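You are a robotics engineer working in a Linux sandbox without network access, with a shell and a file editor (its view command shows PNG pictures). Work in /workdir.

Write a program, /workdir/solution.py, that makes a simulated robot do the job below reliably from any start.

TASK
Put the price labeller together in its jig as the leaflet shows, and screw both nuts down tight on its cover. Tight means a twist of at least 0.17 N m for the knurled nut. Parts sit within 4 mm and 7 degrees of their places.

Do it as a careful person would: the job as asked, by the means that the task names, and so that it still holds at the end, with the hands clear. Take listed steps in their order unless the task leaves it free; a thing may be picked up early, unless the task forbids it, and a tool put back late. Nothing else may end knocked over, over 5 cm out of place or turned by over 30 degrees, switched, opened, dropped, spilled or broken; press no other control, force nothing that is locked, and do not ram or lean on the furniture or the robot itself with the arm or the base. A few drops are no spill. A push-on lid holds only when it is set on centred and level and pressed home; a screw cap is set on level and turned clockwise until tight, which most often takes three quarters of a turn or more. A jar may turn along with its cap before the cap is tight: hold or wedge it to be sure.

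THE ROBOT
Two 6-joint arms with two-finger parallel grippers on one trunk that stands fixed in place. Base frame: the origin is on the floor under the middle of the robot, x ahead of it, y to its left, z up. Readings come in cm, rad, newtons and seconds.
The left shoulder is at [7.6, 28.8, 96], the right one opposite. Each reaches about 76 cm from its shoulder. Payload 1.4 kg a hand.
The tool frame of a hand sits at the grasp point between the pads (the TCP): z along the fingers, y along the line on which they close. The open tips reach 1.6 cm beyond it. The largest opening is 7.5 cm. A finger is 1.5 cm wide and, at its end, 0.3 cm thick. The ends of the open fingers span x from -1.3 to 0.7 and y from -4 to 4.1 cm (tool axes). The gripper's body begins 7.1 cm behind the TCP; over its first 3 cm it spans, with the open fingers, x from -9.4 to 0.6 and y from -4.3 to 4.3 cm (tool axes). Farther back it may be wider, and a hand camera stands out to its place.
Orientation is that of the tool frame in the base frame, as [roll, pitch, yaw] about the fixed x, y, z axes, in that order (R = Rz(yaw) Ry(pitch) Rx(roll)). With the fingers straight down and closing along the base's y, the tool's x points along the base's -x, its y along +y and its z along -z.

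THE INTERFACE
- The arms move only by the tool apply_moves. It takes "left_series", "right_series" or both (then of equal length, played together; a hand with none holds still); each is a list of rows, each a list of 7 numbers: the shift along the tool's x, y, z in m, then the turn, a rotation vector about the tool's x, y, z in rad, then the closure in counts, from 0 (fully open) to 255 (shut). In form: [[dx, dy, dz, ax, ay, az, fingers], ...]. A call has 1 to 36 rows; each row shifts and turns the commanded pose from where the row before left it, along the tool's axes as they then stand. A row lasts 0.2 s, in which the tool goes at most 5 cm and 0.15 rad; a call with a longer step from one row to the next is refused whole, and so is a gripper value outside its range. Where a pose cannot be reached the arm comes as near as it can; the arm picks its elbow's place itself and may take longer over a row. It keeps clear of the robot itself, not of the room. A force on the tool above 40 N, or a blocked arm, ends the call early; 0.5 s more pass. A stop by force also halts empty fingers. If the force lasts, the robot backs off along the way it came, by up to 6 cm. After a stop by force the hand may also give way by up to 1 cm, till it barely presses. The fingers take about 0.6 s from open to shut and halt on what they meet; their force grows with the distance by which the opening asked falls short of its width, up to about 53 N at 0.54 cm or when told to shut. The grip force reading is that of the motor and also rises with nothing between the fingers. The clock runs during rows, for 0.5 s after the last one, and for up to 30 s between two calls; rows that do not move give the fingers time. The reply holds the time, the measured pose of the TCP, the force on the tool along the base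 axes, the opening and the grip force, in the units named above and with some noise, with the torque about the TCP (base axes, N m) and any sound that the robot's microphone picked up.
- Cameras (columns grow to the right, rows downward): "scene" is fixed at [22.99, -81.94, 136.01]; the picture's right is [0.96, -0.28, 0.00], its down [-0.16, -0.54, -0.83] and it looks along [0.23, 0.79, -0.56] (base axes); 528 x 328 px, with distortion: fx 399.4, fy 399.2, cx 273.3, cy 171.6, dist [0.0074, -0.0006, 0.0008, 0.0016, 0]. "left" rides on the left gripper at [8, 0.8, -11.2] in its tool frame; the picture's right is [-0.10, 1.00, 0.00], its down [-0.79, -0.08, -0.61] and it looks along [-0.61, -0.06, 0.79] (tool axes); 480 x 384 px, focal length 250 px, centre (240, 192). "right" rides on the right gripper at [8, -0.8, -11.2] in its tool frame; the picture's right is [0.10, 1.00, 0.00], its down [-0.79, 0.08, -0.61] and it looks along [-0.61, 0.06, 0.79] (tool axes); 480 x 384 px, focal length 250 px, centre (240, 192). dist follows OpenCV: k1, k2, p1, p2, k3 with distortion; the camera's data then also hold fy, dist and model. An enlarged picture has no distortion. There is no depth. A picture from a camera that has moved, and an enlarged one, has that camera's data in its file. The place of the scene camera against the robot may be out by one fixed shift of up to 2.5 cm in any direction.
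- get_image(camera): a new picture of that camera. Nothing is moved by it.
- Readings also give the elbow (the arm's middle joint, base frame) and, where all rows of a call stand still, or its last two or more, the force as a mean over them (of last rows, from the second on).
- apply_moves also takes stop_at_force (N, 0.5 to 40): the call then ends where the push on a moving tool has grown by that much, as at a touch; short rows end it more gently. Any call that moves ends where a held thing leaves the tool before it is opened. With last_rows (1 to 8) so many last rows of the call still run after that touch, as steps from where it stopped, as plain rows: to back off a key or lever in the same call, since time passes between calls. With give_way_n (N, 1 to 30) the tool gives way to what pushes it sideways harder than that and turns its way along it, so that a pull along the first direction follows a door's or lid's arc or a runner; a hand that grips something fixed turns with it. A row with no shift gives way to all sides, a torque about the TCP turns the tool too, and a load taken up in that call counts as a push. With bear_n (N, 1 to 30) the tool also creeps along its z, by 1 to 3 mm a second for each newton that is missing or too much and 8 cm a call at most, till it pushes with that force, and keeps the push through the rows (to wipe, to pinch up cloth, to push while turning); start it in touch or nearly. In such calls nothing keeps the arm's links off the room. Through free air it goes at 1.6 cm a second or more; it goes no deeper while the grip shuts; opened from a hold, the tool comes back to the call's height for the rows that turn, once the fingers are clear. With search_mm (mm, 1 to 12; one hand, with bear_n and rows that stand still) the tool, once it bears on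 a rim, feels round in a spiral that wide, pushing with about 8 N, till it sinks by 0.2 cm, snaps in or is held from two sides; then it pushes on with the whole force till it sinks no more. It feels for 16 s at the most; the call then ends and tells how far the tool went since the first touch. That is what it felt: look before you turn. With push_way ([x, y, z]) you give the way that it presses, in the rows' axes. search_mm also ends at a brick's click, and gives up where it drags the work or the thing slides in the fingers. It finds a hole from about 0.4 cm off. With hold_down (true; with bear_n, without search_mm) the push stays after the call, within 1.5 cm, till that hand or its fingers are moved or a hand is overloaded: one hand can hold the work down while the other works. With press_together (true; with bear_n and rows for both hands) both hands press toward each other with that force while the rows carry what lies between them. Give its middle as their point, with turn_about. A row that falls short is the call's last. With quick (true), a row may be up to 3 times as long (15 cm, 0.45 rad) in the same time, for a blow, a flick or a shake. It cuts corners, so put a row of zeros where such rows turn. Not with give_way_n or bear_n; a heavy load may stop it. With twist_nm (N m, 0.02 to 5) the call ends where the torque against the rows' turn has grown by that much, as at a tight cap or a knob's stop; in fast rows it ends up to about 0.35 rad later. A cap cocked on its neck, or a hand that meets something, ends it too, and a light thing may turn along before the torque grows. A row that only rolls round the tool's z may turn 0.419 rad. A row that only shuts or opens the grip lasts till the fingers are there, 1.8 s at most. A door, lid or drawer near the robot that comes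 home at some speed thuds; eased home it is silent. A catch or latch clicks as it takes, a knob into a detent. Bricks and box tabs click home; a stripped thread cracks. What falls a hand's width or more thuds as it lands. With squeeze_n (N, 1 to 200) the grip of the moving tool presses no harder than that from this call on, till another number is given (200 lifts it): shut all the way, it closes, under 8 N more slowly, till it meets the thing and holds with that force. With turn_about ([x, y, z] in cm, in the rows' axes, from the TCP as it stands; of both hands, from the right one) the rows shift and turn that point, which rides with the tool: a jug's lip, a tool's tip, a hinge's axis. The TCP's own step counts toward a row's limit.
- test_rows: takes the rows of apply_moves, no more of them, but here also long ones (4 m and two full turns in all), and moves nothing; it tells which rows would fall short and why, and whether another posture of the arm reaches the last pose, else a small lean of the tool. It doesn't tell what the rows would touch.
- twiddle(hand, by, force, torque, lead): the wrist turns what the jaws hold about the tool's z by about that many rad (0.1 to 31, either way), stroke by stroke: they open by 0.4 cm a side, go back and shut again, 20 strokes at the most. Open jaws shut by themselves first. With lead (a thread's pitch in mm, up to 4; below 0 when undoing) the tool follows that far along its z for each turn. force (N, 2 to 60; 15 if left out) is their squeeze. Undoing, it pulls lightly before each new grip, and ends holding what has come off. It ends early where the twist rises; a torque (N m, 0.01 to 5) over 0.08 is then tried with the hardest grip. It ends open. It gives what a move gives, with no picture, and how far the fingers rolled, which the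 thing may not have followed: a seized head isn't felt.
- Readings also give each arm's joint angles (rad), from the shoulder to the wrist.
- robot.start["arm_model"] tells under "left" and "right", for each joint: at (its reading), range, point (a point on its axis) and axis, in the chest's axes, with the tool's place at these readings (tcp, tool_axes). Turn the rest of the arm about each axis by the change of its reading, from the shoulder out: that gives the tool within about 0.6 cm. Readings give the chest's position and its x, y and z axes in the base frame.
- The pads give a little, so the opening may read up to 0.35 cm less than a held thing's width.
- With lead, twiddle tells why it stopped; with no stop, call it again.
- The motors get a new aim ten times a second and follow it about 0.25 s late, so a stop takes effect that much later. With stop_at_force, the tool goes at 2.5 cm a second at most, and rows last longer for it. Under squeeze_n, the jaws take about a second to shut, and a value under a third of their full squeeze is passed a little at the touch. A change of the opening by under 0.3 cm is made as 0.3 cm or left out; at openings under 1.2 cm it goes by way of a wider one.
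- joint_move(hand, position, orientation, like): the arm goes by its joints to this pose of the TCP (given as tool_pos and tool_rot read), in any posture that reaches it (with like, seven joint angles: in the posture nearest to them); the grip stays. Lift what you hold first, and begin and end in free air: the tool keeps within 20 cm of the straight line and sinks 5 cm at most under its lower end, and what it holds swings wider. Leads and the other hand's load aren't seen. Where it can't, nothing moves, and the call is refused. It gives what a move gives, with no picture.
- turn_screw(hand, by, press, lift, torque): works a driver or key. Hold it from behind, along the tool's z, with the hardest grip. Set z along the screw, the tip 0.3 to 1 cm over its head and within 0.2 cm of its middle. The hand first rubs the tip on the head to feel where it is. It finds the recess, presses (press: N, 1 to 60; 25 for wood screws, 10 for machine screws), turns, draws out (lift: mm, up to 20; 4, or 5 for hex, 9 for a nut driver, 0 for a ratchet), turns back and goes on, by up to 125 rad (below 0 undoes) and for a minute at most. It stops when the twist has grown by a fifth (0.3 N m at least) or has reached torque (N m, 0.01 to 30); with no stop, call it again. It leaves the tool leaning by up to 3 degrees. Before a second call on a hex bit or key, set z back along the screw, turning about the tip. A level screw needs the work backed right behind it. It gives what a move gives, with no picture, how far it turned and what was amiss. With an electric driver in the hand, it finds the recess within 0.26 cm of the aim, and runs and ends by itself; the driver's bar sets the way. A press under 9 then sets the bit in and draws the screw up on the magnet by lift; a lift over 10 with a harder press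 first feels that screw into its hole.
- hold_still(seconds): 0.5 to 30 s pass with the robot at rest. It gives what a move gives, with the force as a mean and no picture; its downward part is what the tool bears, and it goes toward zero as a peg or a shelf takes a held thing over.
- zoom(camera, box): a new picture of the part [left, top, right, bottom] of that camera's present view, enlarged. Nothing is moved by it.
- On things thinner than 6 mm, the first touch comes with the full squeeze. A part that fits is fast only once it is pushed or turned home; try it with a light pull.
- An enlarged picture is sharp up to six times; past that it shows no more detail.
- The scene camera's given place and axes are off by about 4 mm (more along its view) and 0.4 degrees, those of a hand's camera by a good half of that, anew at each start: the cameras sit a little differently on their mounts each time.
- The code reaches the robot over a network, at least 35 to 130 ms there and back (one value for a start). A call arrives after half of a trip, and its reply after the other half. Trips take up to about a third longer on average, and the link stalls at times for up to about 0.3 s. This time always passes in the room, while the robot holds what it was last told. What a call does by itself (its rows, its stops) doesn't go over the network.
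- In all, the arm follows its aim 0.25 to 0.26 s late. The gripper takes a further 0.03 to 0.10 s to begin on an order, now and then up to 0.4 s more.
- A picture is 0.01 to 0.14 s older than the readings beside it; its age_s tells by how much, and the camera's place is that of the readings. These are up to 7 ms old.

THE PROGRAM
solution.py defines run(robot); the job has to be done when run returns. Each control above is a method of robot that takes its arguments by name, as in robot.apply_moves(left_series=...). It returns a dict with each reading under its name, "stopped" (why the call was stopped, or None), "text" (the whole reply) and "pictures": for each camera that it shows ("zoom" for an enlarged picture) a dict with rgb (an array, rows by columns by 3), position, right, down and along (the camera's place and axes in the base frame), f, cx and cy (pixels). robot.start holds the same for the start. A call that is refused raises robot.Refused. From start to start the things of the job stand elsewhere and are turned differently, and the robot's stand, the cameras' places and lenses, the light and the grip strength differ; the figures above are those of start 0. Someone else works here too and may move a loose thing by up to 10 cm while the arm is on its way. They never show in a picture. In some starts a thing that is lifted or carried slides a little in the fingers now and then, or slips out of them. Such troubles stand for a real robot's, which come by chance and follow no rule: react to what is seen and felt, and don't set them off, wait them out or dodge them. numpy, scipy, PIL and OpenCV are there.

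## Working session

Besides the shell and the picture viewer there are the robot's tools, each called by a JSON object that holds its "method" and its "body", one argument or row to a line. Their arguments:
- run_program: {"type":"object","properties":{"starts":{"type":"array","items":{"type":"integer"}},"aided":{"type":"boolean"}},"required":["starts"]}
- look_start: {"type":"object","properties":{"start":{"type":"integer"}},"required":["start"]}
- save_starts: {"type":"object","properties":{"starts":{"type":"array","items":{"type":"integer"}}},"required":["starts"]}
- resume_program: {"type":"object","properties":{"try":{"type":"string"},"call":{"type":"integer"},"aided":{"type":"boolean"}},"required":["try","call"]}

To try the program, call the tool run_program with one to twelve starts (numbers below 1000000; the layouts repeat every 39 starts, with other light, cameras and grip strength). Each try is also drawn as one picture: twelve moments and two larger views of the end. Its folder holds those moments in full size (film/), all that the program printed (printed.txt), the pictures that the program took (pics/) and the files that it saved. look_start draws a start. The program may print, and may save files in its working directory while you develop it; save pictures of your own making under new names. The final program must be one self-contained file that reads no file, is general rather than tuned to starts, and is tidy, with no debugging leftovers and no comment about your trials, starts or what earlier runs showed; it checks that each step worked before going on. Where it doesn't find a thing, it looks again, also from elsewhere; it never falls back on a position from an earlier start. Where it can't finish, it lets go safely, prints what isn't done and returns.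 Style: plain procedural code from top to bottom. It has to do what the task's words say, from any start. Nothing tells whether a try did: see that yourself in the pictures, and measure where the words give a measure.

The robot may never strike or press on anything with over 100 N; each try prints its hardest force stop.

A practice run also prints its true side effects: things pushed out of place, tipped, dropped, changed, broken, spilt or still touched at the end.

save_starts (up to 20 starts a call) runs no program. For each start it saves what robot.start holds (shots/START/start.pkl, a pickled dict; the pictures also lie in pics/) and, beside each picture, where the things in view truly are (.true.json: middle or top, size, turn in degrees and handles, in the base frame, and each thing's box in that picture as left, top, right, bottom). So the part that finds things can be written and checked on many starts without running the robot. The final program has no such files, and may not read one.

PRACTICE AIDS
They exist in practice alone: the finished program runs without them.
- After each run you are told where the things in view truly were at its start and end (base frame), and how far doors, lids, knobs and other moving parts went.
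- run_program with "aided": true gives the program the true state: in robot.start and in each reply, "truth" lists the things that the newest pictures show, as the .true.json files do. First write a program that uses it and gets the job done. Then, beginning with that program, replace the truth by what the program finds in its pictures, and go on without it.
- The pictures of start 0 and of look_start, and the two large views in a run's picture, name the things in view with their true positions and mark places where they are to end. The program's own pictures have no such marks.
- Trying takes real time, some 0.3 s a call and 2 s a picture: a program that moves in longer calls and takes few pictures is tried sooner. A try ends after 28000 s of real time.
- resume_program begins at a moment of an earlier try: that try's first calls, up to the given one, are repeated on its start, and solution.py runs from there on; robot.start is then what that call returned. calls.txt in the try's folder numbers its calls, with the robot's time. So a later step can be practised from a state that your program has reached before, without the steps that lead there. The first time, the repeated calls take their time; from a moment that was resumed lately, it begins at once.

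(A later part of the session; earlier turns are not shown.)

```bash
cd /workdir && cat src/a_geometry.py src/b_shapes.py
```

```text
"""Put the price labeller together in its jig and tighten both nuts.

Lengths are in cm, angles in rad unless a name says degrees. Poses are 4 x 4 matrices in the base frame.
"""
import functools

import cv2
import numpy as np
from scipy import ndimage
from scipy.optimize import least_squares
from scipy.spatial import ConvexHull
from scipy.spatial.transform import Rotation

HANDS = ("left", "right")
UP = np.array([0.0, 0.0, 1.0])
TABLE = 74.0


# ---------------------------------------------------------------- geometry

def turn(vector):
    return cv2.Rodrigues(np.asarray(vector, float))[0]


def turn_vector(rotation):
    return Rotation.from_matrix(rotation).as_rotvec()


def frame(position=(0, 0, 0), rotation=None):
    pose = np.eye(4)
    pose[:3, 3] = position
    if rotation is not None:
        pose[:3, :3] = rotation
    return pose


def flat(x, y, z, yaw=0.0):
    return frame((x, y, z), turn((0, 0, yaw)))


def inverse(pose):
    return frame(-pose[:3, :3].T @ pose[:3, 3], pose[:3, :3].T)


def carry(pose, points):
    return np.asarray(points, float) @ pose[:3, :3].T + pose[:3, 3]


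def shifted(pose, shift):
    return frame(pose[:3, 3] + shift, pose[:3, :3])


def nudged(pose, step, pivot):
    """The pose shifted by step[:3] and turned by step[3:] about the pivot."""
    rotation = turn(step[3:])
    return frame(pivot + step[:3] - rotation @ pivot, rotation) @ pose


def difference(pose, other):
    """Shift and turn that lead from the other pose to this one."""
    return np.r_[pose[:3, 3] - other[:3, 3], turn_vector(pose[:3, :3] @ other[:3, :3].T)]


def unit(vector):
    return vector / np.maximum(np.linalg.norm(vector, axis=-1, keepdims=True), 1e-9)


def squared_up(matrix):
    left, _, right = np.linalg.svd(np.asarray(matrix, float))
    return left @ right


def heading(pose):
    return np.arctan2(pose[1, 0], pose[0, 0])


def lean(pose):
    return np.arccos(np.clip(pose[2, 2], -1, 1))


def wrapped(angle, period=2 * np.pi):
    return (angle + period / 2) % period - period / 2


# ---------------------------------------------------------------- shapes as edges and convex solids

def new_shape():
    return {"points": np.zeros((0, 3)), "tangents": np.zeros((0, 3)), "barrels": [], "solids": [], "paint": {},
            "rough": 0.03}


def add_line(shape, start, end, step=0.3, margin=0.1):
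    start, end = np.array(start, float), np.array(end, float)
    length = np.linalg.norm(end - start)
    margin = min(margin, 0.3 * length)
    along = np.linspace(margin, length - margin, max(2, int(length / step)))
    tangent = (end - start) / length
    shape["points"] = np.vstack([shape["points"], start + along[:, None] * tangent])
    shape["tangents"] = np.vstack([shape["tangents"], np.tile(tangent, (len(along), 1))])


def add_loop(shape, corners, z, step=0.3, margin=0.1):
    for start, end in zip(corners, np.roll(corners, -1, axis=0)):
        add_line(shape, (*start, z), (*end, z), step, margin)


def add_ring(shape, x, y, radius, z, count=24):
    angle = np.arange(count) * 2 * np.pi / count
    spokes = np.c_[np.cos(angle), np.sin(angle), 0 * angle]
    shape["points"] = np.vstack([shape["points"], (x, y, z) + radius * spokes])
    shape["tangents"] = np.vstack([shape["tangents"], np.cross(UP, spokes)])


def prism(corners, low, high):
    """Planes (outward normal, offset) of an upright convex prism."""
    corners = np.array(corners, float)
    sides = np.roll(corners, -1, axis=0) - corners
    normals = unit(np.c_[sides[:, 1], -sides[:, 0]])
    normals *= np.sign(np.sum(normals * (corners - corners.mean(0)), 1))[:, None]
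    walls = np.c_[normals, np.zeros(len(corners)), -np.sum(normals * corners, 1)]
    return np.vstack([walls, (0, 0, 1, -high), (0, 0, -1, low)])


def rectangle(x0, x1, y0, y1):
    return np.array([(x0, y0), (x1, y0), (x1, y1), (x0, y1)], float)


def disc(x, y, radius, count=12):
    angle = np.arange(count) * 2 * np.pi / count
    return np.c_[x + radius * np.cos(angle), y + radius * np.sin(angle)]


def add_block(shape, corners, low, high, step=0.3):
    add_loop(shape, corners, high, step)
    add_loop(shape, corners, low, step)
    shape["solids"].append(prism(corners, low, high))


def add_post(shape, x, y, radius, low, high, chamfer=(0.0, 0.0), count=24):
    """An upright cylinder whose top may be chamfered by (inward, downward)."""
    shoulder = high - chamfer[1]
    add_ring(shape, x, y, radius, low, count)
    add_ring(shape, x, y, radius, shoulder, count)
    shape["barrels"].append((x, y, radius, low, shoulder))
    shape["solids"].append(prism(disc(x, y, radius), low, shoulder))
    if chamfer[1]:
        add_ring(shape, x, y, radius - chamfer[0], high, count)
        shape["solids"].append(prism(disc(x, y, radius - 0.7 * chamfer[0]), shoulder - 0.1, high))


def add_paint(shape, colour, places, z):
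    shape["paint"][colour] = np.vstack([shape["paint"].get(colour, np.zeros((0, 3))), [(*at, z) for at in places]])


def hull(points):
    return np.unique(ConvexHull(np.array(points, float)).equations.round(6), axis=0)


def inset(corners, distance):
    """An anticlockwise outline moved inward."""
    sides = unit(np.roll(corners, -1, axis=0) - corners)
    after = np.c_[-sides[:, 1], sides[:, 0]]
    before = np.roll(after, 1, axis=0)
    return corners + distance * (after + before) / (1 + np.sum(after * before, 1))[:, None]


def placed(solids, pose):
    back = inverse(pose)
    return [planes @ back for planes in solids]


def hidden(points, eye, solids, grow=-0.02):
    """Which points the solids hide from the eye."""
    rays = eye - points
    length = np.linalg.norm(rays, axis=1)
    rays = rays / length[:, None]
    covered = np.zeros(len(points), bool)
    for planes in solids:
        height = points @ planes[:, :3].T + planes[:, 3] - grow
        rate = rays @ planes[:, :3].T
        crossing = -height / np.where(np.abs(rate) < 1e-9, 1e-9, rate)
        entry = np.where(rate < -1e-9, crossing, 0).max(1)
        leave = np.minimum(np.where(rate >= -1e-9, crossing, np.inf).min(1), length)
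        covered |= leave > entry + 0.01
    return covered


def clearance(points, solids):
    """How far the points stay from the solids, at least."""
    if not len(points) or not len(solids):
        return np.inf
    planes = np.vstack(solids)
    firsts = np.cumsum([0] + [len(solid) for solid in solids[:-1]])
    return np.maximum.reduceat(planes[:, :3] @ points.T + planes[:, 3:], firsts, axis=0).min()


# ---------------------------------------------------------------- the labeller (frame: middle of the jig, on the table)

OUTLINE = np.array([(-4.795, -1.496), (-0.596, -2.133), (-0.586, -11.31), (1.629, -11.92), (3.758, -11.314),
                    (3.751, -2.106), (5.238, -0.506), (5.238, 10.717), (3.835, 12.021), (-2.985, 12.021),
                    (-4.795, 10.515)])
HALVES = [0, 1, 5, 6, 7, 8, 9, 10], [1, 2, 3, 4, 5]
FLOOR, RIM, COIL_PITCH = 1.64, 3.0, 0.293
NUT_DOWN, THREAD_START, LEAD = 4.35, 5.0, 0.1
LEVER_PIN, WHEEL_PIN, ROLLER_PIN, HUB = (-3.171, 0.299), (-2.575, 5.297), (-2.581, 9.295), (1.618, 1.701)
STUDS = ((3.62, 10.6), (1.6, -10.2))
POCKET, CRADLE = (1.41, 7.69), (1.594, -5.495)
JIG_PEGS = ((-5.32, 1.494), (-5.323, 7.496), (-1.118, -5.498), (1.636, -12.46), (0.419, 12.541), (5.755, 1.506),
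            (5.75, 7.493), (4.275, -7.488))


def jig_shape():
    shape = new_shape()
    for corners, z, step, margin in ((rectangle(-6.911, 6.915, -13.919, 13.912), 1.178, 0.7, 0.5),
                                     (rectangle(-5.556, -2.178, -10.008, -6.508), 1.587, 0.5, 0.1)):
        add_loop(shape, corners, z, step, margin)
        shape["solids"].append(prism(corners, 0, z))
    for peg in JIG_PEGS:
        add_post(shape, *peg, 0.496, 1.18, 2.309, (0.129, 0.265), 10)
    return shape


def case_shape():
    shape = jig_shape()
    shape["solids"] += [prism(inset(OUTLINE[half], 0.1), 1.2, FLOOR) for half in HALVES]
    inner = inset(OUTLINE, 0.343)
    for k in range(len(OUTLINE)):
        a, b, c, d = OUTLINE[k - 1], OUTLINE[k], inner[k - 1], inner[k]
        if k == 1:
            a, c = a + 0.58 * (b - a), c + 0.58 * (d - c)
        for start, end, z in ((a, b, RIM), (c, d, RIM), (a, b, 1.257), (c, d, FLOOR)):
            add_line(shape, (*start, z), (*end, z), 0.35, 0.4)
        shape["solids"].append(prism([a, b, d, c], 1.2, RIM))
    for pin, radius, chamfer in ((LEVER_PIN, 0.29, 0.103), (WHEEL_PIN, 0.271, 0.095), (ROLLER_PIN, 0.19, 0.062)):
        add_post(shape, *pin, radius, FLOOR, 3.8, (chamfer, 0.178), 10)
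    add_post(shape, *HUB, 1.234, FLOOR, 3.615, (0.137, 0.244))
    for stud in STUDS:
        add_post(shape, *stud, 0.567, FLOOR, 4.0, count=14)
        add_post(shape, *stud, 0.293, 4.0, 5.2, (0.085, 0.094), 10)
    outer = rectangle(-2.186, 2.186, -1.595, 1.595) + POCKET
    lip = inset(outer, 0.232)
    for k in range(4):
        shape["solids"].append(prism([outer[k - 1], outer[k], lip[k], lip[k - 1]], FLOOR, 2.28))
    for corners, z in ((outer, 2.28), (lip, 2.28), (outer, 1.67), (inset(outer, 0.37), 1.67)):
        add_loop(shape, corners, z, 0.35, 0.3)
    add_cradle(shape, CRADLE, FLOOR, 3.38)
    return shape


def add_cradle(shape, middle, low, high):
    for end in (-1, 1):
        for side in (-1, 1):
            add_block(shape, rectangle(0.68, 0.98, 1.18, 1.83) * (side, end) + middle, low, high - 0.1)
        shape["solids"].append(prism(rectangle(-0.68, 0.68, 1.18, 1.83) * (1, end) + middle, low, high - 0.78))
        add_block(shape, rectangle(-0.625, 0.625, 2.13, 2.43) * (1, end) + middle, low, high)


# ---------------------------------------------------------------- the parts (frames: as they sit in the case, z from below)

def ring_shape(radius, height, hole, colour, rough=0.03):
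    shape = dict(new_shape(), rough=rough)
    add_post(shape, 0, 0, radius, 0, height, count=48)
    for z in (0, height):
        add_ring(shape, 0, 0, hole, z, 20)
    for z in (0.4 * height, height - 0.1):
        add_paint(shape, colour, disc(0, 0, 0.4 * hole + 0.6 * radius, 8), z)
    return shape


def roll_shape():
    shape = ring_shape(2.793, 2.18, 1.486, "pale")
    add_ring(shape, 0, 0, 1.3, 2.18, 20)
    add_paint(shape, "brown", disc(0, 0, 1.36), 2.18)
    return shape


def head_shape():
    shape = new_shape()
    add_block(shape, rectangle(-1.77, 1.77, -1.175, 1.175), 0.03, 1.57, 0.2)
    shape["barrels"] += [(x, y, 0.1, 0.1, 1.47) for x, y in rectangle(-1.67, 1.67, -1.075, 1.075)]
    add_post(shape, 0.882, 0, 0.658, 1.57, 2.165)
    add_loop(shape, rectangle(-1.38, -0.451, -1.046, 1.046), 1.57, 0.2)
    add_paint(shape, "dark", [(x, y) for x in (-1.5, -0.5, 0.5, 1.5) for y in (-0.95, 0.95)], 0.3)
    add_paint(shape, "dark", [(-0.15, -0.9), (-0.15, 0.9), (1.5, -0.95), (1.5, 0.95)], 1.5)
    add_paint(shape, "pale", disc(0.882, 0, 0.3, 6), 2.165)
    return shape


def lever_shape():
    shape = new_shape()
    add_post(shape, 0, 0, 0.898, 0, 1.96, count=30)
    for z in (0, 1.96):
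        add_ring(shape, 0, 0, 0.35, z, 16)
    back = np.array([(0.496, -0.8), (0.221, -5.0), (-0.482, -11.03)])
    front = np.array([(-0.58, -0.8), (-0.879, -4.96), (-1.6, -10.75)])
    for z in (0.02, 1.94):
        add_line(shape, (*back[2], z), (*front[2], z), 0.1, 0.35)
    for k in (0, 1):
        for side in (back, front):
            for z in (0.02, 1.94):
                add_line(shape, (*side[k], z), (*side[k + 1], z), 0.3, 0.15 + 0.2 * k)
        shape["solids"].append(prism([back[k], back[k + 1], front[k + 1], front[k]], 0.02, 1.94))
        add_paint(shape, "grey", np.linspace(back[k] + front[k], back[k + 1] + front[k + 1], 7)[:-1] / 2, 1.0)
    return shape


def spring_shape():
    shape = dict(new_shape(), rod=(0.56, 1.93, 0.6), rough=0.12)
    for y in (-2, -1, 0, 1, 2):
        around = disc(0, 0.6, 0.6, 8)
        shape["points"] = np.vstack([shape["points"], np.insert(around, 1, y, axis=1)])
    shape["solids"].append(hull((shape["points"] - 0.6 * UP) * 0.85 + 0.6 * UP))
    add_paint(shape, "coil", [(x, y) for x in (-0.25, 0.25) for y in np.linspace(-1.6, 1.6, 7)], 0.6)
    add_paint(shape, "plain", [(x, y) for x in (-0.95, 0.95) for y in (-1.6, -0.5, 0.5, 1.6)] + [(0, -2.5), (0, 2.5)], 0.6)
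    return shape


def cover_shape():
    shape = new_shape()
    for z in (0.09, 1.245):
        add_loop(shape, inset(OUTLINE, -0.016), z, 0.4, 0.45)
    shape["solids"] += [prism(OUTLINE[half], 0, 1.245) for half in HALVES]
    add_post(shape, 1.62, 1.69, 2.504, 1.245, 2.5, (0.2, 0.21), 36)
    for stud in STUDS:
        add_ring(shape, *stud, 0.33, 1.245, 14)
    add_paint(shape, "orange", inset(OUTLINE, 0.8), 1.245)
    return shape


# ---------------------------------------------------------------- what else stands on the table, and the hand

def board_shape(pegs):
    shape = new_shape()
    add_block(shape, rectangle(-15, 15, -10, 10), 0, 0.78, 1.0)
    for x, y, radius in pegs:
        add_post(shape, x, y, radius, 0.8, 1.7, count=8)
    return shape


def parts_board_shape():
    shape = board_shape([(-11.3, 5.4, 0.25), (2.8, -5, 0.2), (10.2, -5, 0.25), (9.8, 4.5, 1.2)])
    add_cradle(shape, (-5.2, -0.3), 0.8, 2.4)
    return shape


def leaflet_shape():
    shape = new_shape()
    face = np.array([(0, -21, 0), (0, 21, 0), (14, 21, 26.5), (14, -21, 26.5)])
    for start, end in zip(face, np.roll(face, -1, axis=0)):
        add_line(shape, start, end, 1.2)
    shape["solids"].append(hull(np.vstack([face, face * (0, 1, 0) + (19.3, 0, 0)])))
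    return shape


def box_shape(x0, x1, y0, y1, low, high):
    shape = new_shape()
    add_block(shape, rectangle(x0, x1, y0, y1), low, high, 2.0)
    return shape


def finger_corners(side, opening):
    """Corners of a finger's cross-sections, from its tip backward."""
    return [[(x, side * (opening / 2 + y), z) for x in (far, 0.7) for y in (0, thick)]
            for z, far, thick in ((1.6, -0.45, 0.24), (-1.2, -3.7, 0.66), (-3.8, -7.6, 1.75), (-6.5, -9.6, 2.9))]


@functools.lru_cache(maxsize=None)
def hand_shape(opening):
    shape = new_shape()
    for side in (-1, 1):
        sections = np.array(finger_corners(side, opening))
        for near, far, step in zip(sections, sections[1:], (0.3, 1, 1.5)):
            shape["solids"].append(hull(np.vstack([near, far])))
            for start, end in zip(near, far):
                add_line(shape, start, end, step, 0)
        add_line(shape, sections[0, 0], sections[0, 2], 0.25, 0)
    bodies = ([(x, y, z) for x in (-9.6, 0.8) for y in (-4.4, 4.4) for z in (-6.5, -10)],
              [(x, y, z) for x, y in disc(-4.4, 0, 3.6, 8) for z in (-10, -20)],
              [(x, y, z) for x, z in ((8.7, -10.65), (10.3, -12), (9, -13.8), (7.1, -12.3)) for y in (-2.3, 2.3)])
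    shape["points"] = np.vstack([shape["points"], *bodies])
    shape["solids"] += [hull(body) for body in bodies]
    return shape


def fingertips_shape(opening):
    """The edges of the fingers that the hand's own camera sees."""
    shape = new_shape()
    for side in (-1, 1):
        tip, inner, outer = ([(0.7, side * (opening / 2 + y), z) for y, z in line] for line in (
            ((0.03, 1.56), (0.2, 1.58)), ((0, 1.35), (0, -1.2)), ((0.24, 1.35), (0.65, -1.15), (1.38, -2.95))))
        for start, end, step in ((*tip, 0.02), (*inner, 0.2), (*outer[:2], 0.12), (*outer[1:], 0.12)):
            add_line(shape, start, end, step, 0.02)
    return shape


CASE, LEAFLET = case_shape(), leaflet_shape()
BOARDS = parts_board_shape(), board_shape([(-5, 6.3, 0.25), (5, 6.3, 0.25)])
SHAPES = {"print head": head_shape(), "ink roller": ring_shape(0.748, 2.0, 0.304, "purple"),
          "feed wheel": ring_shape(1.279, 1.98, 0.401, "blue", 0.06), "lever": lever_shape(), "spring": spring_shape(),
          "label roll": roll_shape(), "cover": cover_shape(), "nut": ring_shape(1.175, 1.193, 0.389, "yellow", 0.06)}
ROUND = ("ink roller", "feed wheel", "label roll", "nut")
```

```bash
cd /workdir && cat src/c_fit.py src/c_room.py src/d_arm.py
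```

```text
# ---------------------------------------------------------------- fitting a shape to pictures

def project(view, points):
    seen = carry(inverse(view["pose"]), points)
    return seen[..., :2] / np.maximum(seen[..., 2:], 1e-3) * view["f"] + view["centre"]


def sample(image, pixels):
    pixels = (pixels - 0.5).astype(np.float32)
    return cv2.remap(image, pixels[..., 0], pixels[..., 1], cv2.INTER_LINEAR, borderMode=cv2.BORDER_REPLICATE)


def in_picture(view, pixels, border=0):
    height, width = view["rgb"].shape[:2]
    return np.all((pixels > border) & (pixels < (width - border, height - border)), axis=-1)


def rod_outline(radius, half, height, eye):
    """The contour of a rod that lies along y."""
    away, towards = np.hypot(eye[0], eye[2] - height), np.arctan2(eye[2] - height, eye[0])
    graze = np.arccos(min(1.0, radius / away))
    marks = [(towards + side * graze, y, 0) for side in (-1, 1) for y in np.linspace(0.2 - half, half - 0.2, 18)]
    for end in (-half, half):
        facing = (eye[1] - end) * end > 0
        marks += [(towards + facing * np.pi + angle, end, 1) for angle in np.linspace(-1.1, 1.1, 14)]
    angle, y, across = np.transpose(marks)
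    return (np.c_[radius * np.cos(angle), y, height + radius * np.sin(angle)],
            np.c_[-across * np.sin(angle), 1 - across, across * np.cos(angle)])


def outline(shape, eye):
    """The shape's edges and the contours of its round parts, in its own frame."""
    if "rod" in shape:
        return rod_outline(*shape["rod"], eye)
    points, tangents = [shape["points"]], [shape["tangents"]]
    for x, y, radius, low, high in shape["barrels"]:
        away = np.hypot(eye[0] - x, eye[1] - y)
        bearing = np.arctan2(eye[1] - y, eye[0] - x)
        for side in (-1, 1):
            angle = bearing + side * np.arccos(min(1.0, radius / away))
            z = np.linspace(low, high, 10)[1:-1]
            points.append(np.c_[0 * z + x + radius * np.cos(angle), 0 * z + y + radius * np.sin(angle), z])
            tangents.append(np.tile(UP, (len(z), 1)))
    return np.vstack(points), np.vstack(tangents)


def visible_edges(shape, pose, view, blockers):
    eye = view["pose"][:3, 3]
    own_eye = carry(inverse(pose), eye)
    points, tangents = outline(shape, own_eye)
    world = carry(pose, points)
    keep = np.flatnonzero(in_picture(view, project(view, world), 4) & ((world - eye) @ view["pose"][:3, 2] > 2))
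    keep = keep[~hidden(points[keep], own_eye, [] if "rod" in shape else shape["solids"])]
    keep = keep[~hidden(world[keep], eye, view["blockers"] + list(blockers), grow=0.08)]
    return keep, points[keep], tangents[keep]


def edge_strength(view, pixels, normals, reach):
    """How strong an edge is at each offset along each normal, from 0 to 1."""
    offsets = np.arange(-reach - 1, reach + 2)
    across = pixels[:, None] + offsets[None, :, None] * normals[:, None]
    along = np.c_[-normals[:, 1], normals[:, 0]][:, None]
    colours = sum(sample(view["smooth"], across + k * along) for k in (-2, -1, 0, 1, 2)) / 5
    change = np.linalg.norm(colours[:, 2:] - colours[:, :-2], axis=2)
    return change / (change + 0.12 * colours[:, 1:-1].max(2) + 6)


def edge_terms(view, pose, points, tangents, pivot):
    """Pixels and normals of edge points, and how a step of the pose moves them along these normals."""
    world = carry(pose, points)
    pixels = project(view, world)
    along = unit(project(view, world + 0.01 * tangents @ pose[:3, :3].T) - pixels)
    normals = np.c_[-along[:, 1], along[:, 0]]
    seen = carry(inverse(view["pose"]), world)
    slope = np.c_[normals, -np.sum(normals * seen[:, :2], 1) / seen[:, 2]] * view["f"] / seen[:, 2:]
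    slope = slope @ view["pose"][:3, :3].T
    return pixels, normals, np.c_[slope, np.cross(world - pivot, slope)]


def nearest_edges(strength, width):
    """Offset and strength of the likeliest edge on each profile."""
    reach = strength.shape[1] // 2
    offsets = np.arange(-reach, reach + 1)
    peaks = np.zeros_like(strength)
    inner = strength[:, 1:-1]
    peaks[:, 1:-1] = inner * (inner >= strength[:, :-2]) * (inner > strength[:, 2:]) * (inner > 0.17)
    best = np.clip(np.argmax(peaks * np.exp(-0.5 * (offsets / width) ** 2), 1), 1, 2 * reach - 1)
    rows = np.arange(len(best))
    before, at, after = (s / (1 - s) for s in (strength[rows, best + k] for k in (-1, 0, 1)))
    return offsets[best] + 0.5 * (before - after) / np.minimum(before - 2 * at + after, -1e-6), peaks[rows, best]


def coarse_step(terms, information, reach):
    """The step of the pose that lays most edge points on edges, by an annealed random search."""
    random = np.random.default_rng(0)
    mean, spread = np.zeros(6), np.linalg.inv(information)
    for blur in (0.3, 0.2, 0.14, 0.1, 0.07, 0.05):
        steps = mean + random.standard_normal((500, 6)) @ np.linalg.cholesky(spread).T
        score = np.zeros(len(steps))
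        for strength, slope in terms:
            half = strength.shape[1] // 2
            soft = ndimage.maximum_filter1d(strength, 1 + 2 * int(0.5 * blur * half * min(1, 0.8 / reach)), axis=1)
            soft = ndimage.gaussian_filter1d(soft, max(0.5, 0.4 * blur * half * min(1, 0.8 / reach)), axis=1)
            soft[:, [0, -1]] = np.median(soft)
            index = np.clip(np.rint(slope @ steps.T).astype(int) + half, 0, 2 * half)
            score += np.take_along_axis(soft, index, 1).sum(0)
        best = steps[np.argsort(-score)[:30]]
        mean, spread = best.mean(0), 1.3 * np.cov(best.T) + 0.03 * spread
    return best[0]


def fit_shape(shape, pose, views, spread, reach=0.5, pivot=None, blockers=(), axes=np.eye(3)):
    """Move the shape onto the edges in the views.

    The spread is the uncertainty of the given pose: three shifts and three turns about the pivot, along the
    given axes. Gives the pose, the share of its visible edges that the views bear out, and their number.
    """
    start = pose
    pivot = pose[:3, 3] if pivot is None else pivot
    both = np.kron(np.eye(2), axes)
    information = both @ np.diag(1 / np.square(spread)) @ both.T
    widths = [width for width in (reach, reach / 2.5) if width > 0.2] + [0.15, 0.1, 0.05, 0.03]
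    for width in widths:
        if width >= 0.1:
            edges = [(view, *visible_edges(shape, pose, view, blockers)[1:]) for view in views]
            edges = [entry for entry in edges if len(entry[1]) > 3]
            if not edges:
                return pose, 0.0, 0
        terms, slopes, offsets, strengths, scales = [], [], [], [], []
        for view, points, tangents in edges:
            pixels, normals, slope = edge_terms(view, pose, points, tangents, pivot)
            per_cm = np.median(np.linalg.norm(slope[:, :3], axis=1))
            soft = max(max(width, shape["rough"]) * per_cm, 1.2)
            strength = edge_strength(view, pixels, normals, int(soft if width > 0.2 else 2 * soft) + 2)
            offset, peak = nearest_edges(strength, soft)
            terms.append((strength, slope))
            slopes.append(slope)
            offsets.append(offset)
            strengths.append(peak)
            scales.append(np.full(len(offset), max(0.4 * soft, 0.6)))
        if width > 0.2:
            pose = nudged(pose, coarse_step(terms, information * (reach / width) ** 2, width), pivot)
            continue
        slope, offset, peak, scale = (np.concatenate(part) for part in (slopes, offsets, strengths, scales))
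        moved = np.r_[carry(pose @ inverse(start), pivot) - pivot, difference(pose, start)[3:]]
        step = np.zeros(6)
        for _ in range(5):
            weight = peak / (1 + ((offset - slope @ step) / scale) ** 2) ** 2 / (2 * scale) ** 2
            step = np.linalg.solve((slope.T * weight) @ slope + information,
                                   (slope.T * weight) @ offset - information @ moved)
        pose = nudged(pose, step, pivot)
    return pose, np.mean((np.abs(offset - slope @ step) < 2 * scale) & (peak > 0.25)), len(offset)


# ---------------------------------------------------------------- keeping clear of things

def new_thing(kind, shape, pose, berth=0.0):
    """Something in the room; the hands keep the berth from it on top of their usual clearance."""
    return put({"kind": kind, "shape": shape, "berth": berth}, pose)


def put(thing, pose):
    points = carry(pose, thing["shape"]["points"])
    thing.update(pose=pose, points=points, solids=placed(thing["shape"]["solids"], pose),
                 low=points.min(0) - thing["berth"] - 1, high=points.max(0) + thing["berth"] + 1)
    return thing


def others(things, *left_out):
    return [thing for thing in things if not any(thing is one for one in left_out)]


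def room(things, shape, pose):
    """How far the shape at this pose stays from the table and the things, up to 1 cm."""
    points = carry(pose, shape["points"])
    low, high = points.min(0), points.max(0)
    gap = min(1.0, low[2] - TABLE)
    for thing in things:
        if gap > 0 and np.all(thing["low"] < high) and np.all(thing["high"] > low):
            near = points[np.all((points > thing["low"]) & (points < thing["high"]), 1)]
            theirs = carry(inverse(pose), thing["points"][thing["points"][:, 2] > low[2] - 1])
            gap = min(gap, min(clearance(near, thing["solids"]), clearance(theirs, shape["solids"])) - thing["berth"])
    return gap


def support(things, point):
    """The height of the table or board at this point."""
    for thing in things:
        if thing["kind"] == "board" and np.all(np.abs(carry(inverse(thing["pose"]), point)[:2]) < (15, 10)):
            return TABLE + 0.8
    return TABLE

# ---------------------------------------------------------------- the arms

SHOULDER, UPPER_ARM, FOREARM, WRIST_DROP = 2.0, 26.4, (24.5, 6.0), 7.4
WRIST_TO_TCP = np.array([4.4, 0.0, 16.63])
FINGERS_DOWN = np.diag([-1.0, 1.0, -1.0])
FRICTION = np.array([0.0025, 0.006, 0.006, 0.005, 0.004, 0.004])

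# Errors of the readings: joint zeros (6), sag (4), place of the arm (3), its lean (2), camera on its mount (6).
USUAL_ERRORS = np.r_[np.zeros(6), 0.01, 0.004, 0.016, 0.008, np.zeros(11)]
ERROR_SPREAD = np.r_[[0.012] * 3, [0.06] * 3, [0.006] * 4, [1.2] * 3, [0.008] * 2, [0.2] * 3, [0.004] * 3]


def hand_turn(yaw, pitch):
    """Fingers closing level, seen from the camera's side toward the yaw, leaning away from it by the pitch."""
    return turn((0, 0, yaw)) @ turn((0, -pitch, 0)) @ FINGERS_DOWN


def chain(arm, angles):
    """Tool pose for the angles swing, shoulder, elbow, wrist, side and roll."""
    swing, shoulder, elbow, wrist, side, roll = angles
    fore = shoulder + elbow - np.pi / 2
    hand = fore + wrist - np.pi / 2
    out = (SHOULDER + UPPER_ARM * np.sin(shoulder) + FOREARM[0] * np.cos(fore) + FOREARM[1] * np.sin(fore)
           - WRIST_DROP * np.sin(hand))
    high = (UPPER_ARM * np.cos(shoulder) - FOREARM[0] * np.sin(fore) + FOREARM[1] * np.cos(fore)
            - WRIST_DROP * np.cos(hand))
    rotation = turn((0, 0, swing)) @ turn((0, hand, 0)) @ turn((side, 0, 0)) @ turn((0, 0, roll)) @ FINGERS_DOWN
    return frame(arm["base"] + (out * np.cos(swing), out * np.sin(swing), high) + rotation @ WRIST_TO_TCP, rotation)


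def unchain(arm, pose):
    """Angles for a tool pose; the elbow's is negative where the arm is too short."""
    x, y, z = pose[:3, 3] - pose[:3, :3] @ WRIST_TO_TCP - arm["base"]
    swing = np.arctan2(y, x)
    rest = turn((0, 0, -swing)) @ pose[:3, :3] @ FINGERS_DOWN
    hand, side, roll = np.arctan2(rest[0, 2], rest[2, 2]), -np.arcsin(rest[1, 2]), np.arctan2(rest[1, 0], rest[1, 1])
    out, high = np.hypot(x, y) - SHOULDER + WRIST_DROP * np.sin(hand), z + WRIST_DROP * np.cos(hand)
    fore = np.hypot(*FOREARM)
    cosine = (out ** 2 + high ** 2 - UPPER_ARM ** 2 - fore ** 2) / (2 * UPPER_ARM * fore)
    bend = np.arccos(np.clip(cosine, -1, 1))
    shoulder = np.arctan2(out, high) - np.arctan2(fore * np.sin(bend), UPPER_ARM + fore * np.cos(bend))
    elbow = bend + np.arctan2(FOREARM[1], FOREARM[0])
    return np.array([swing, shoulder, elbow if cosine < 1 else -cosine, hand + np.pi - shoulder - elbow, side, roll])


def joint_errors(errors, angles):
    _, shoulder, elbow, wrist, side, _ = angles
    fore = np.sin(shoulder + elbow)
    sag = np.array([(np.sin(shoulder) + fore) / 2, fore, np.sin(shoulder + elbow + wrist), -np.sin(side)])
    return errors[:6] + np.r_[0, errors[6:10] * sag, 0]


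def stand(arm, errors):
    return nudged(np.eye(4), np.r_[errors[10:15], 0], arm["base"])


def true_tool(arm, angles, errors):
    return stand(arm, errors) @ chain(arm, angles + joint_errors(errors, angles)) @ frame(arm["pads"])


def true_mount(arm, errors):
    return frame(errors[15:18] - arm["pads"], turn(errors[18:21])) @ arm["mount"]


def angles_for(arm, pose):
    """The readings at which the tool truly has this pose."""
    angles = unchain(arm, arm["unstand"] @ pose @ frame(-arm["pads"]))
    return angles - joint_errors(arm["errors"], angles)


def slack(arm, angles):
    """How far the nearest joint is from where the arm stops being usable."""
    return min(np.min(angles - arm["low"]), np.min(arm["high"] - angles))


def reachable(arm, pose, spare=0.0):
    camera = carry(pose, arm["mount"][:3, 3]) - arm["base"]
    wrist = carry(pose, -WRIST_TO_TCP) - arm["base"]
    return (min(np.hypot(*camera[:2]) + 3, np.hypot(*wrist[:2])) > 14
            and slack(arm, angles_for(arm, pose)) > spare)


def tool(arm):
    return true_tool(arm, arm["angles"], arm["errors"])


def camera_pose(picture):
    return frame(picture["position"], squared_up(np.c_[picture["right"], picture["down"], picture["along"]]))


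def read_pose(reply, name):
    return frame(reply[name + "_tool_pos"], Rotation.from_euler("xyz", reply[name + "_tool_rot"]).as_matrix())


def new_arm(robot, name, things):
    model = robot.start["arm_model"][name]
    limits = np.array(model["range"])
    picture = robot.start["pictures"][name]
    arm = {
        "robot": robot, "things": things, "name": name, "side": 1 if name == "left" else -1,
        "base": np.r_[model["point"][0][:2], model["point"][1][2]] + robot.start["chest position"],
        "low": np.array([-1.6, limits[1, 0], 0.45, limits[4, 0], -1.3, limits[6, 0] + 0.05]),
        "high": np.array([1.6, limits[1, 1], limits[3, 1] - 0.1, limits[4, 1] - 0.03, 1.3, limits[6, 1] - 0.05]),
        "mount": inverse(read_pose(robot.start, name)) @ camera_pose(picture),
        "focal": picture["f"], "centre": np.array([picture["cx"], picture["cy"]], float),
        "errors": USUAL_ERRORS.copy(), "unstand": np.eye(4), "pads": np.zeros(3), "sightings": [],
        "sense": np.ones(6), "trail": np.zeros(6), "approaches": 0, "in_step": False, "parked": False,
        "closure": 0, "load": None, "held": None,
    }
    take_readings(arm, robot.start)
    arm["command"], arm["goal"] = arm["angles"].copy(), tool(arm)
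    return arm


def take_readings(arm, reply):
    name = arm["name"]
    arm["angles"] = unchain(arm, read_pose(reply, name))
    arm["width"] = reply[name + "_width"]
    arm["force"] = np.array(reply[name + "_contact_force"], float)
    arm["torque"] = np.array(reply[name + "_wrist_torque"], float)


def calibrate(arm, jig, anchored):
    """Fit the errors of the readings to the camera poses that the case gave away. Gives the jig's pose."""
    def residuals(values):
        errors, place = USUAL_ERRORS + values[3:] * ERROR_SPREAD, jig @ flat(*values[:2], 0, values[2])
        mount = true_mount(arm, errors)
        misses = np.array([difference(true_tool(arm, angles, errors) @ mount, place @ camera)
                           for angles, camera in arm["sightings"]]) / np.repeat([0.07, 0.002], 3)
        misses /= (1 + np.mean(misses ** 2, 1, keepdims=True) / 9) ** 0.25
        return np.r_[misses.ravel(), values[3:], values[:3] * (1e5 if anchored else 0.1)]

    values = least_squares(residuals, np.r_[0, 0, 0, (arm["errors"] - USUAL_ERRORS) / ERROR_SPREAD], max_nfev=15).x
    arm["errors"] = USUAL_ERRORS + values[3:] * ERROR_SPREAD
    arm["unstand"] = inverse(stand(arm, arm["errors"]))
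    return jig if anchored else jig @ flat(*values[:2], 0, values[2])


def play(arm, path, rest=1, **options):
    """Command the joints through a path of angles, one row each. Tells why the call was stopped, if it was."""
    rows, pose = [], chain(arm, arm["command"])
    for angles in path:
        step = inverse(pose) @ chain(arm, angles)
        pose = pose @ step
        rows.append([*map(float, step[:3, 3] / 100), *map(float, turn_vector(step[:3, :3])), arm["closure"]])
    rows += [[0.0] * 6 + [arm["closure"]]] * rest
    for first in range(0, len(rows), 36):
        reply = arm["robot"].apply_moves(**{arm["name"] + "_series": rows[first:first + 36]}, **options)
        take_readings(arm, reply)
        if reply["stopped"]:
            arm.update(command=arm["angles"].copy(), goal=tool(arm), in_step=False)
            return reply["stopped"]
    if len(path):
        arm["command"] = np.array(path[-1])
    return None


def resume_command(arm):
    """In free air, give the arm a command that is known, after a stop has changed it."""
    pose = chain(arm, arm["angles"])
    swing, shoulder, elbow, wrist, side, roll = arm["angles"]
    like = [-arm["side"] * swing, shoulder, 0, elbow, wrist, np.pi / 2 + arm["side"] * side, arm["side"] * roll]
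    command = arm["angles"].copy()
    try:
        take_readings(arm, arm["robot"].joint_move(
            hand=arm["name"], position=pose[:3, 3].tolist(), like=[float(angle) for angle in like],
            orientation=Rotation.from_matrix(pose[:3, :3]).as_euler("xyz").tolist()))
    except arm["robot"].Refused:
        return
    arm["command"], arm["in_step"] = command, True


def paced(arm, corners, speed):
    """Rows along a path of angles, at up to this many cm a row, easing in and out."""
    poses = [chain(arm, angles) for angles in corners]
    steps = np.array([difference(after, before) for before, after in zip(poses, poses[1:])])
    cost = np.maximum(np.linalg.norm(steps[:, :3], axis=1) / speed,
                      np.linalg.norm(steps[:, 3:], axis=1) / min(0.13, 0.06 * speed))
    done = np.r_[0, np.cumsum(cost + 1e-6)]
    if done[-1] < 1:
        return [corners[-1]]
    pace = np.r_[0.5, np.ones(int(np.ceil(done[-1])) - 1), 0.7, 0.3]
    marks = np.cumsum(pace) / pace.sum() * done[-1]
    return list(np.array([np.interp(marks, done, joint) for joint in np.transpose(corners)]).T)


def between(start, end, share):
    step = difference(end, start) * share
    return frame(start[:3, 3] + step[:3], turn(step[3:]) @ start[:3, :3])


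def line(arm, start, goal):
    """Readings along the straight way between two poses."""
    count = 1 + int(np.linalg.norm(difference(goal, start) * np.repeat([1, 15], 3)))
    path = np.array([angles_for(arm, between(start, goal, share)) for share in np.arange(1, count + 1) / count])
    path[:, 2] = np.maximum(path[:, 2], 0.3)
    return path


def move(arm, goal, speed=1.5, via=(), **options):
    """Go straight on to the pose, with each joint commanded beyond it by as much as it trails."""
    corners, last, marks = [], angles_for(arm, arm["goal"]), [arm["goal"], *via, goal]
    for angles in np.vstack([line(arm, *leg) for leg in zip(marks, marks[1:])]):
        arm["sense"] = np.where(np.abs(angles - last) > 0.001, np.sign(angles - last), arm["sense"])
        lead = arm["sense"] * FRICTION + arm["trail"]
        corners += [angles + lead] if corners else [last + lead, angles + lead]
        last = angles
    arm["goal"] = goal
    return play(arm, corners[:1] + paced(arm, corners, speed), **options)


def approach(arm, goal):
    """Come down on the pose so that every joint slides a known way, and learn how far each trails its command."""
    end, above = angles_for(arm, goal), shifted(goal, 0.6 * UP)
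    back = angles_for(arm, above) - end
    arm["sense"] = np.where(np.abs(back) > 0.0005, -np.sign(back), arm["sense"])
    turning = end - arm["sense"] * (np.maximum(np.abs(back), 0.6 * FRICTION) + FRICTION) + arm["trail"]
    command = end + arm["sense"] * FRICTION + arm["trail"]
    path = paced(arm, [arm["command"], *(line(arm, arm["goal"], above)[:-1] + arm["trail"]), turning], 2.0)
    arm["goal"] = goal
    stopped = play(arm, path + [turning + share * (command - turning) for share in (0, 0.5, 0.85, 1)])
    if not stopped:
        arm["approaches"] += 1
        arm["trail"] = arm["trail"] + np.clip(end - arm["angles"], -0.03, 0.03) / min(arm["approaches"] + 0.15, 3)
    return stopped


def settle(arm, goal, within, tries):
    """Come down on the pose until the readings agree with it."""
    for _ in range(tries):
        if approach(arm, goal):
            return False
        if np.linalg.norm(tool(arm)[:3, 3] - goal[:3, 3]) < within:
            return True
    return False


def room_for_hand(arm, pose):
    """The clearance of the hand and of what it holds."""
    things = others(arm["things"], arm["load"])
    gap = room(things, hand_shape(round(arm["width"], 1)), pose)
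    return gap if arm["load"] is None else min(gap, room(things, arm["load"]["shape"], pose @ arm["held"]))


def arc(arm, start, end, inward, upward):
    """A path by the joints that sinks no lower than its ends, bent inward and upward by so much."""
    heights, path = (chain(arm, start)[2, 3], chain(arm, end)[2, 3]), []
    for share in np.linspace(0, 1, 25):
        angles, bend = start + share * (end - start), min(1.0, 4 * share, 4 - 4 * share)
        pose = chain(arm, angles)
        shift = (max(0.0, np.interp(share, (0, 1), heights) - pose[2, 3]) + bend * upward) * UP
        bent = unchain(arm, shifted(pose, shift - bend * inward * np.array([np.cos(angles[0]), np.sin(angles[0]), 0])))
        path.append(bent if slack(arm, bent) > 0 else angles)
    return path


def swing(arm, goal):
    """Go to the pose by the joints, round what stands in the way."""
    if not arm["in_step"]:
        resume_command(arm)
    best = (-np.inf, None)
    for bend in ((0, 0), (2, 2), (6, 0), (6, 5), (-4, 2), (12, 3), (0, 8), (-6, 8), (12, 12)):
        path = arc(arm, arm["command"], angles_for(arm, goal), *bend)
        gaps = [room_for_hand(arm, true_tool(arm, angles, arm["errors"])) for angles in path]
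        best = max(best, (min(gaps[1:-1]), path), key=lambda entry: entry[0])
        if best[0] >= min(0.8, gaps[0], gaps[-1]):
            break
    arm.update(goal=goal, trail=np.zeros(6), approaches=0)
    return play(arm, paced(arm, best[1], 4.0 if arm["load"] is None else 2.5))


def set_fingers(arm, opening, squeeze=200):
    arm["closure"] = int(np.clip(round(255 * (1 - opening / 7.5)), 0, 255))
    return play(arm, [], rest=3, squeeze_n=squeeze)


# ---------------------------------------------------------------- pictures

def eye_of(arm, pose=None):
    """The whole field of the hand's camera, now or at a tool pose."""
    pose = tool(arm) if pose is None else pose
    return {"pose": pose @ true_mount(arm, arm["errors"]), "f": arm["focal"], "centre": arm["centre"]}


def look(arm, at=None, margin=8):
    """A picture from the hand's camera, enlarged to the given points if there are any."""
    view, size = eye_of(arm), 2 * arm["centre"]
    if at is None:
        picture = arm["robot"].get_image(camera=arm["name"])["pictures"][arm["name"]]
    else:
        pixels = np.clip(project(view, at), 0, size)
        part = size * np.clip(np.max((np.ptp(pixels, axis=0) + 2 * margin) / size), 1 / 6, 1)
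        corner = np.clip((pixels.min(0) + pixels.max(0) - part) / 2, 0, size - part)
        box = [int(round(value)) for value in (*corner, *(corner + part))]
        picture = arm["robot"].zoom(camera=arm["name"], box=box)["pictures"]["zoom"]
    rgb = np.ascontiguousarray(picture["rgb"])
    view.update(rgb=rgb, smooth=cv2.GaussianBlur(rgb.astype(np.float32), (0, 0), 0.7), f=picture["f"],
                centre=np.array([picture["cx"], picture["cy"]], float),
                blockers=placed(hand_shape(round(arm["width"], 1))["solids"][:-1], tool(arm)))
    v, u = np.mgrid[4:rgb.shape[0]:8, 4:rgb.shape[1]:8]
    rays = np.c_[(np.c_[u.ravel(), v.ravel()] - view["centre"]) / view["f"], np.ones(u.size)]
    covered = hidden(carry(view["pose"], 25 * rays), view["pose"][:3, 3], view["blockers"], grow=0.25)
    view["free"] = cv2.resize((~covered).reshape(u.shape).astype(np.float32), rgb.shape[1::-1])
    return view
```

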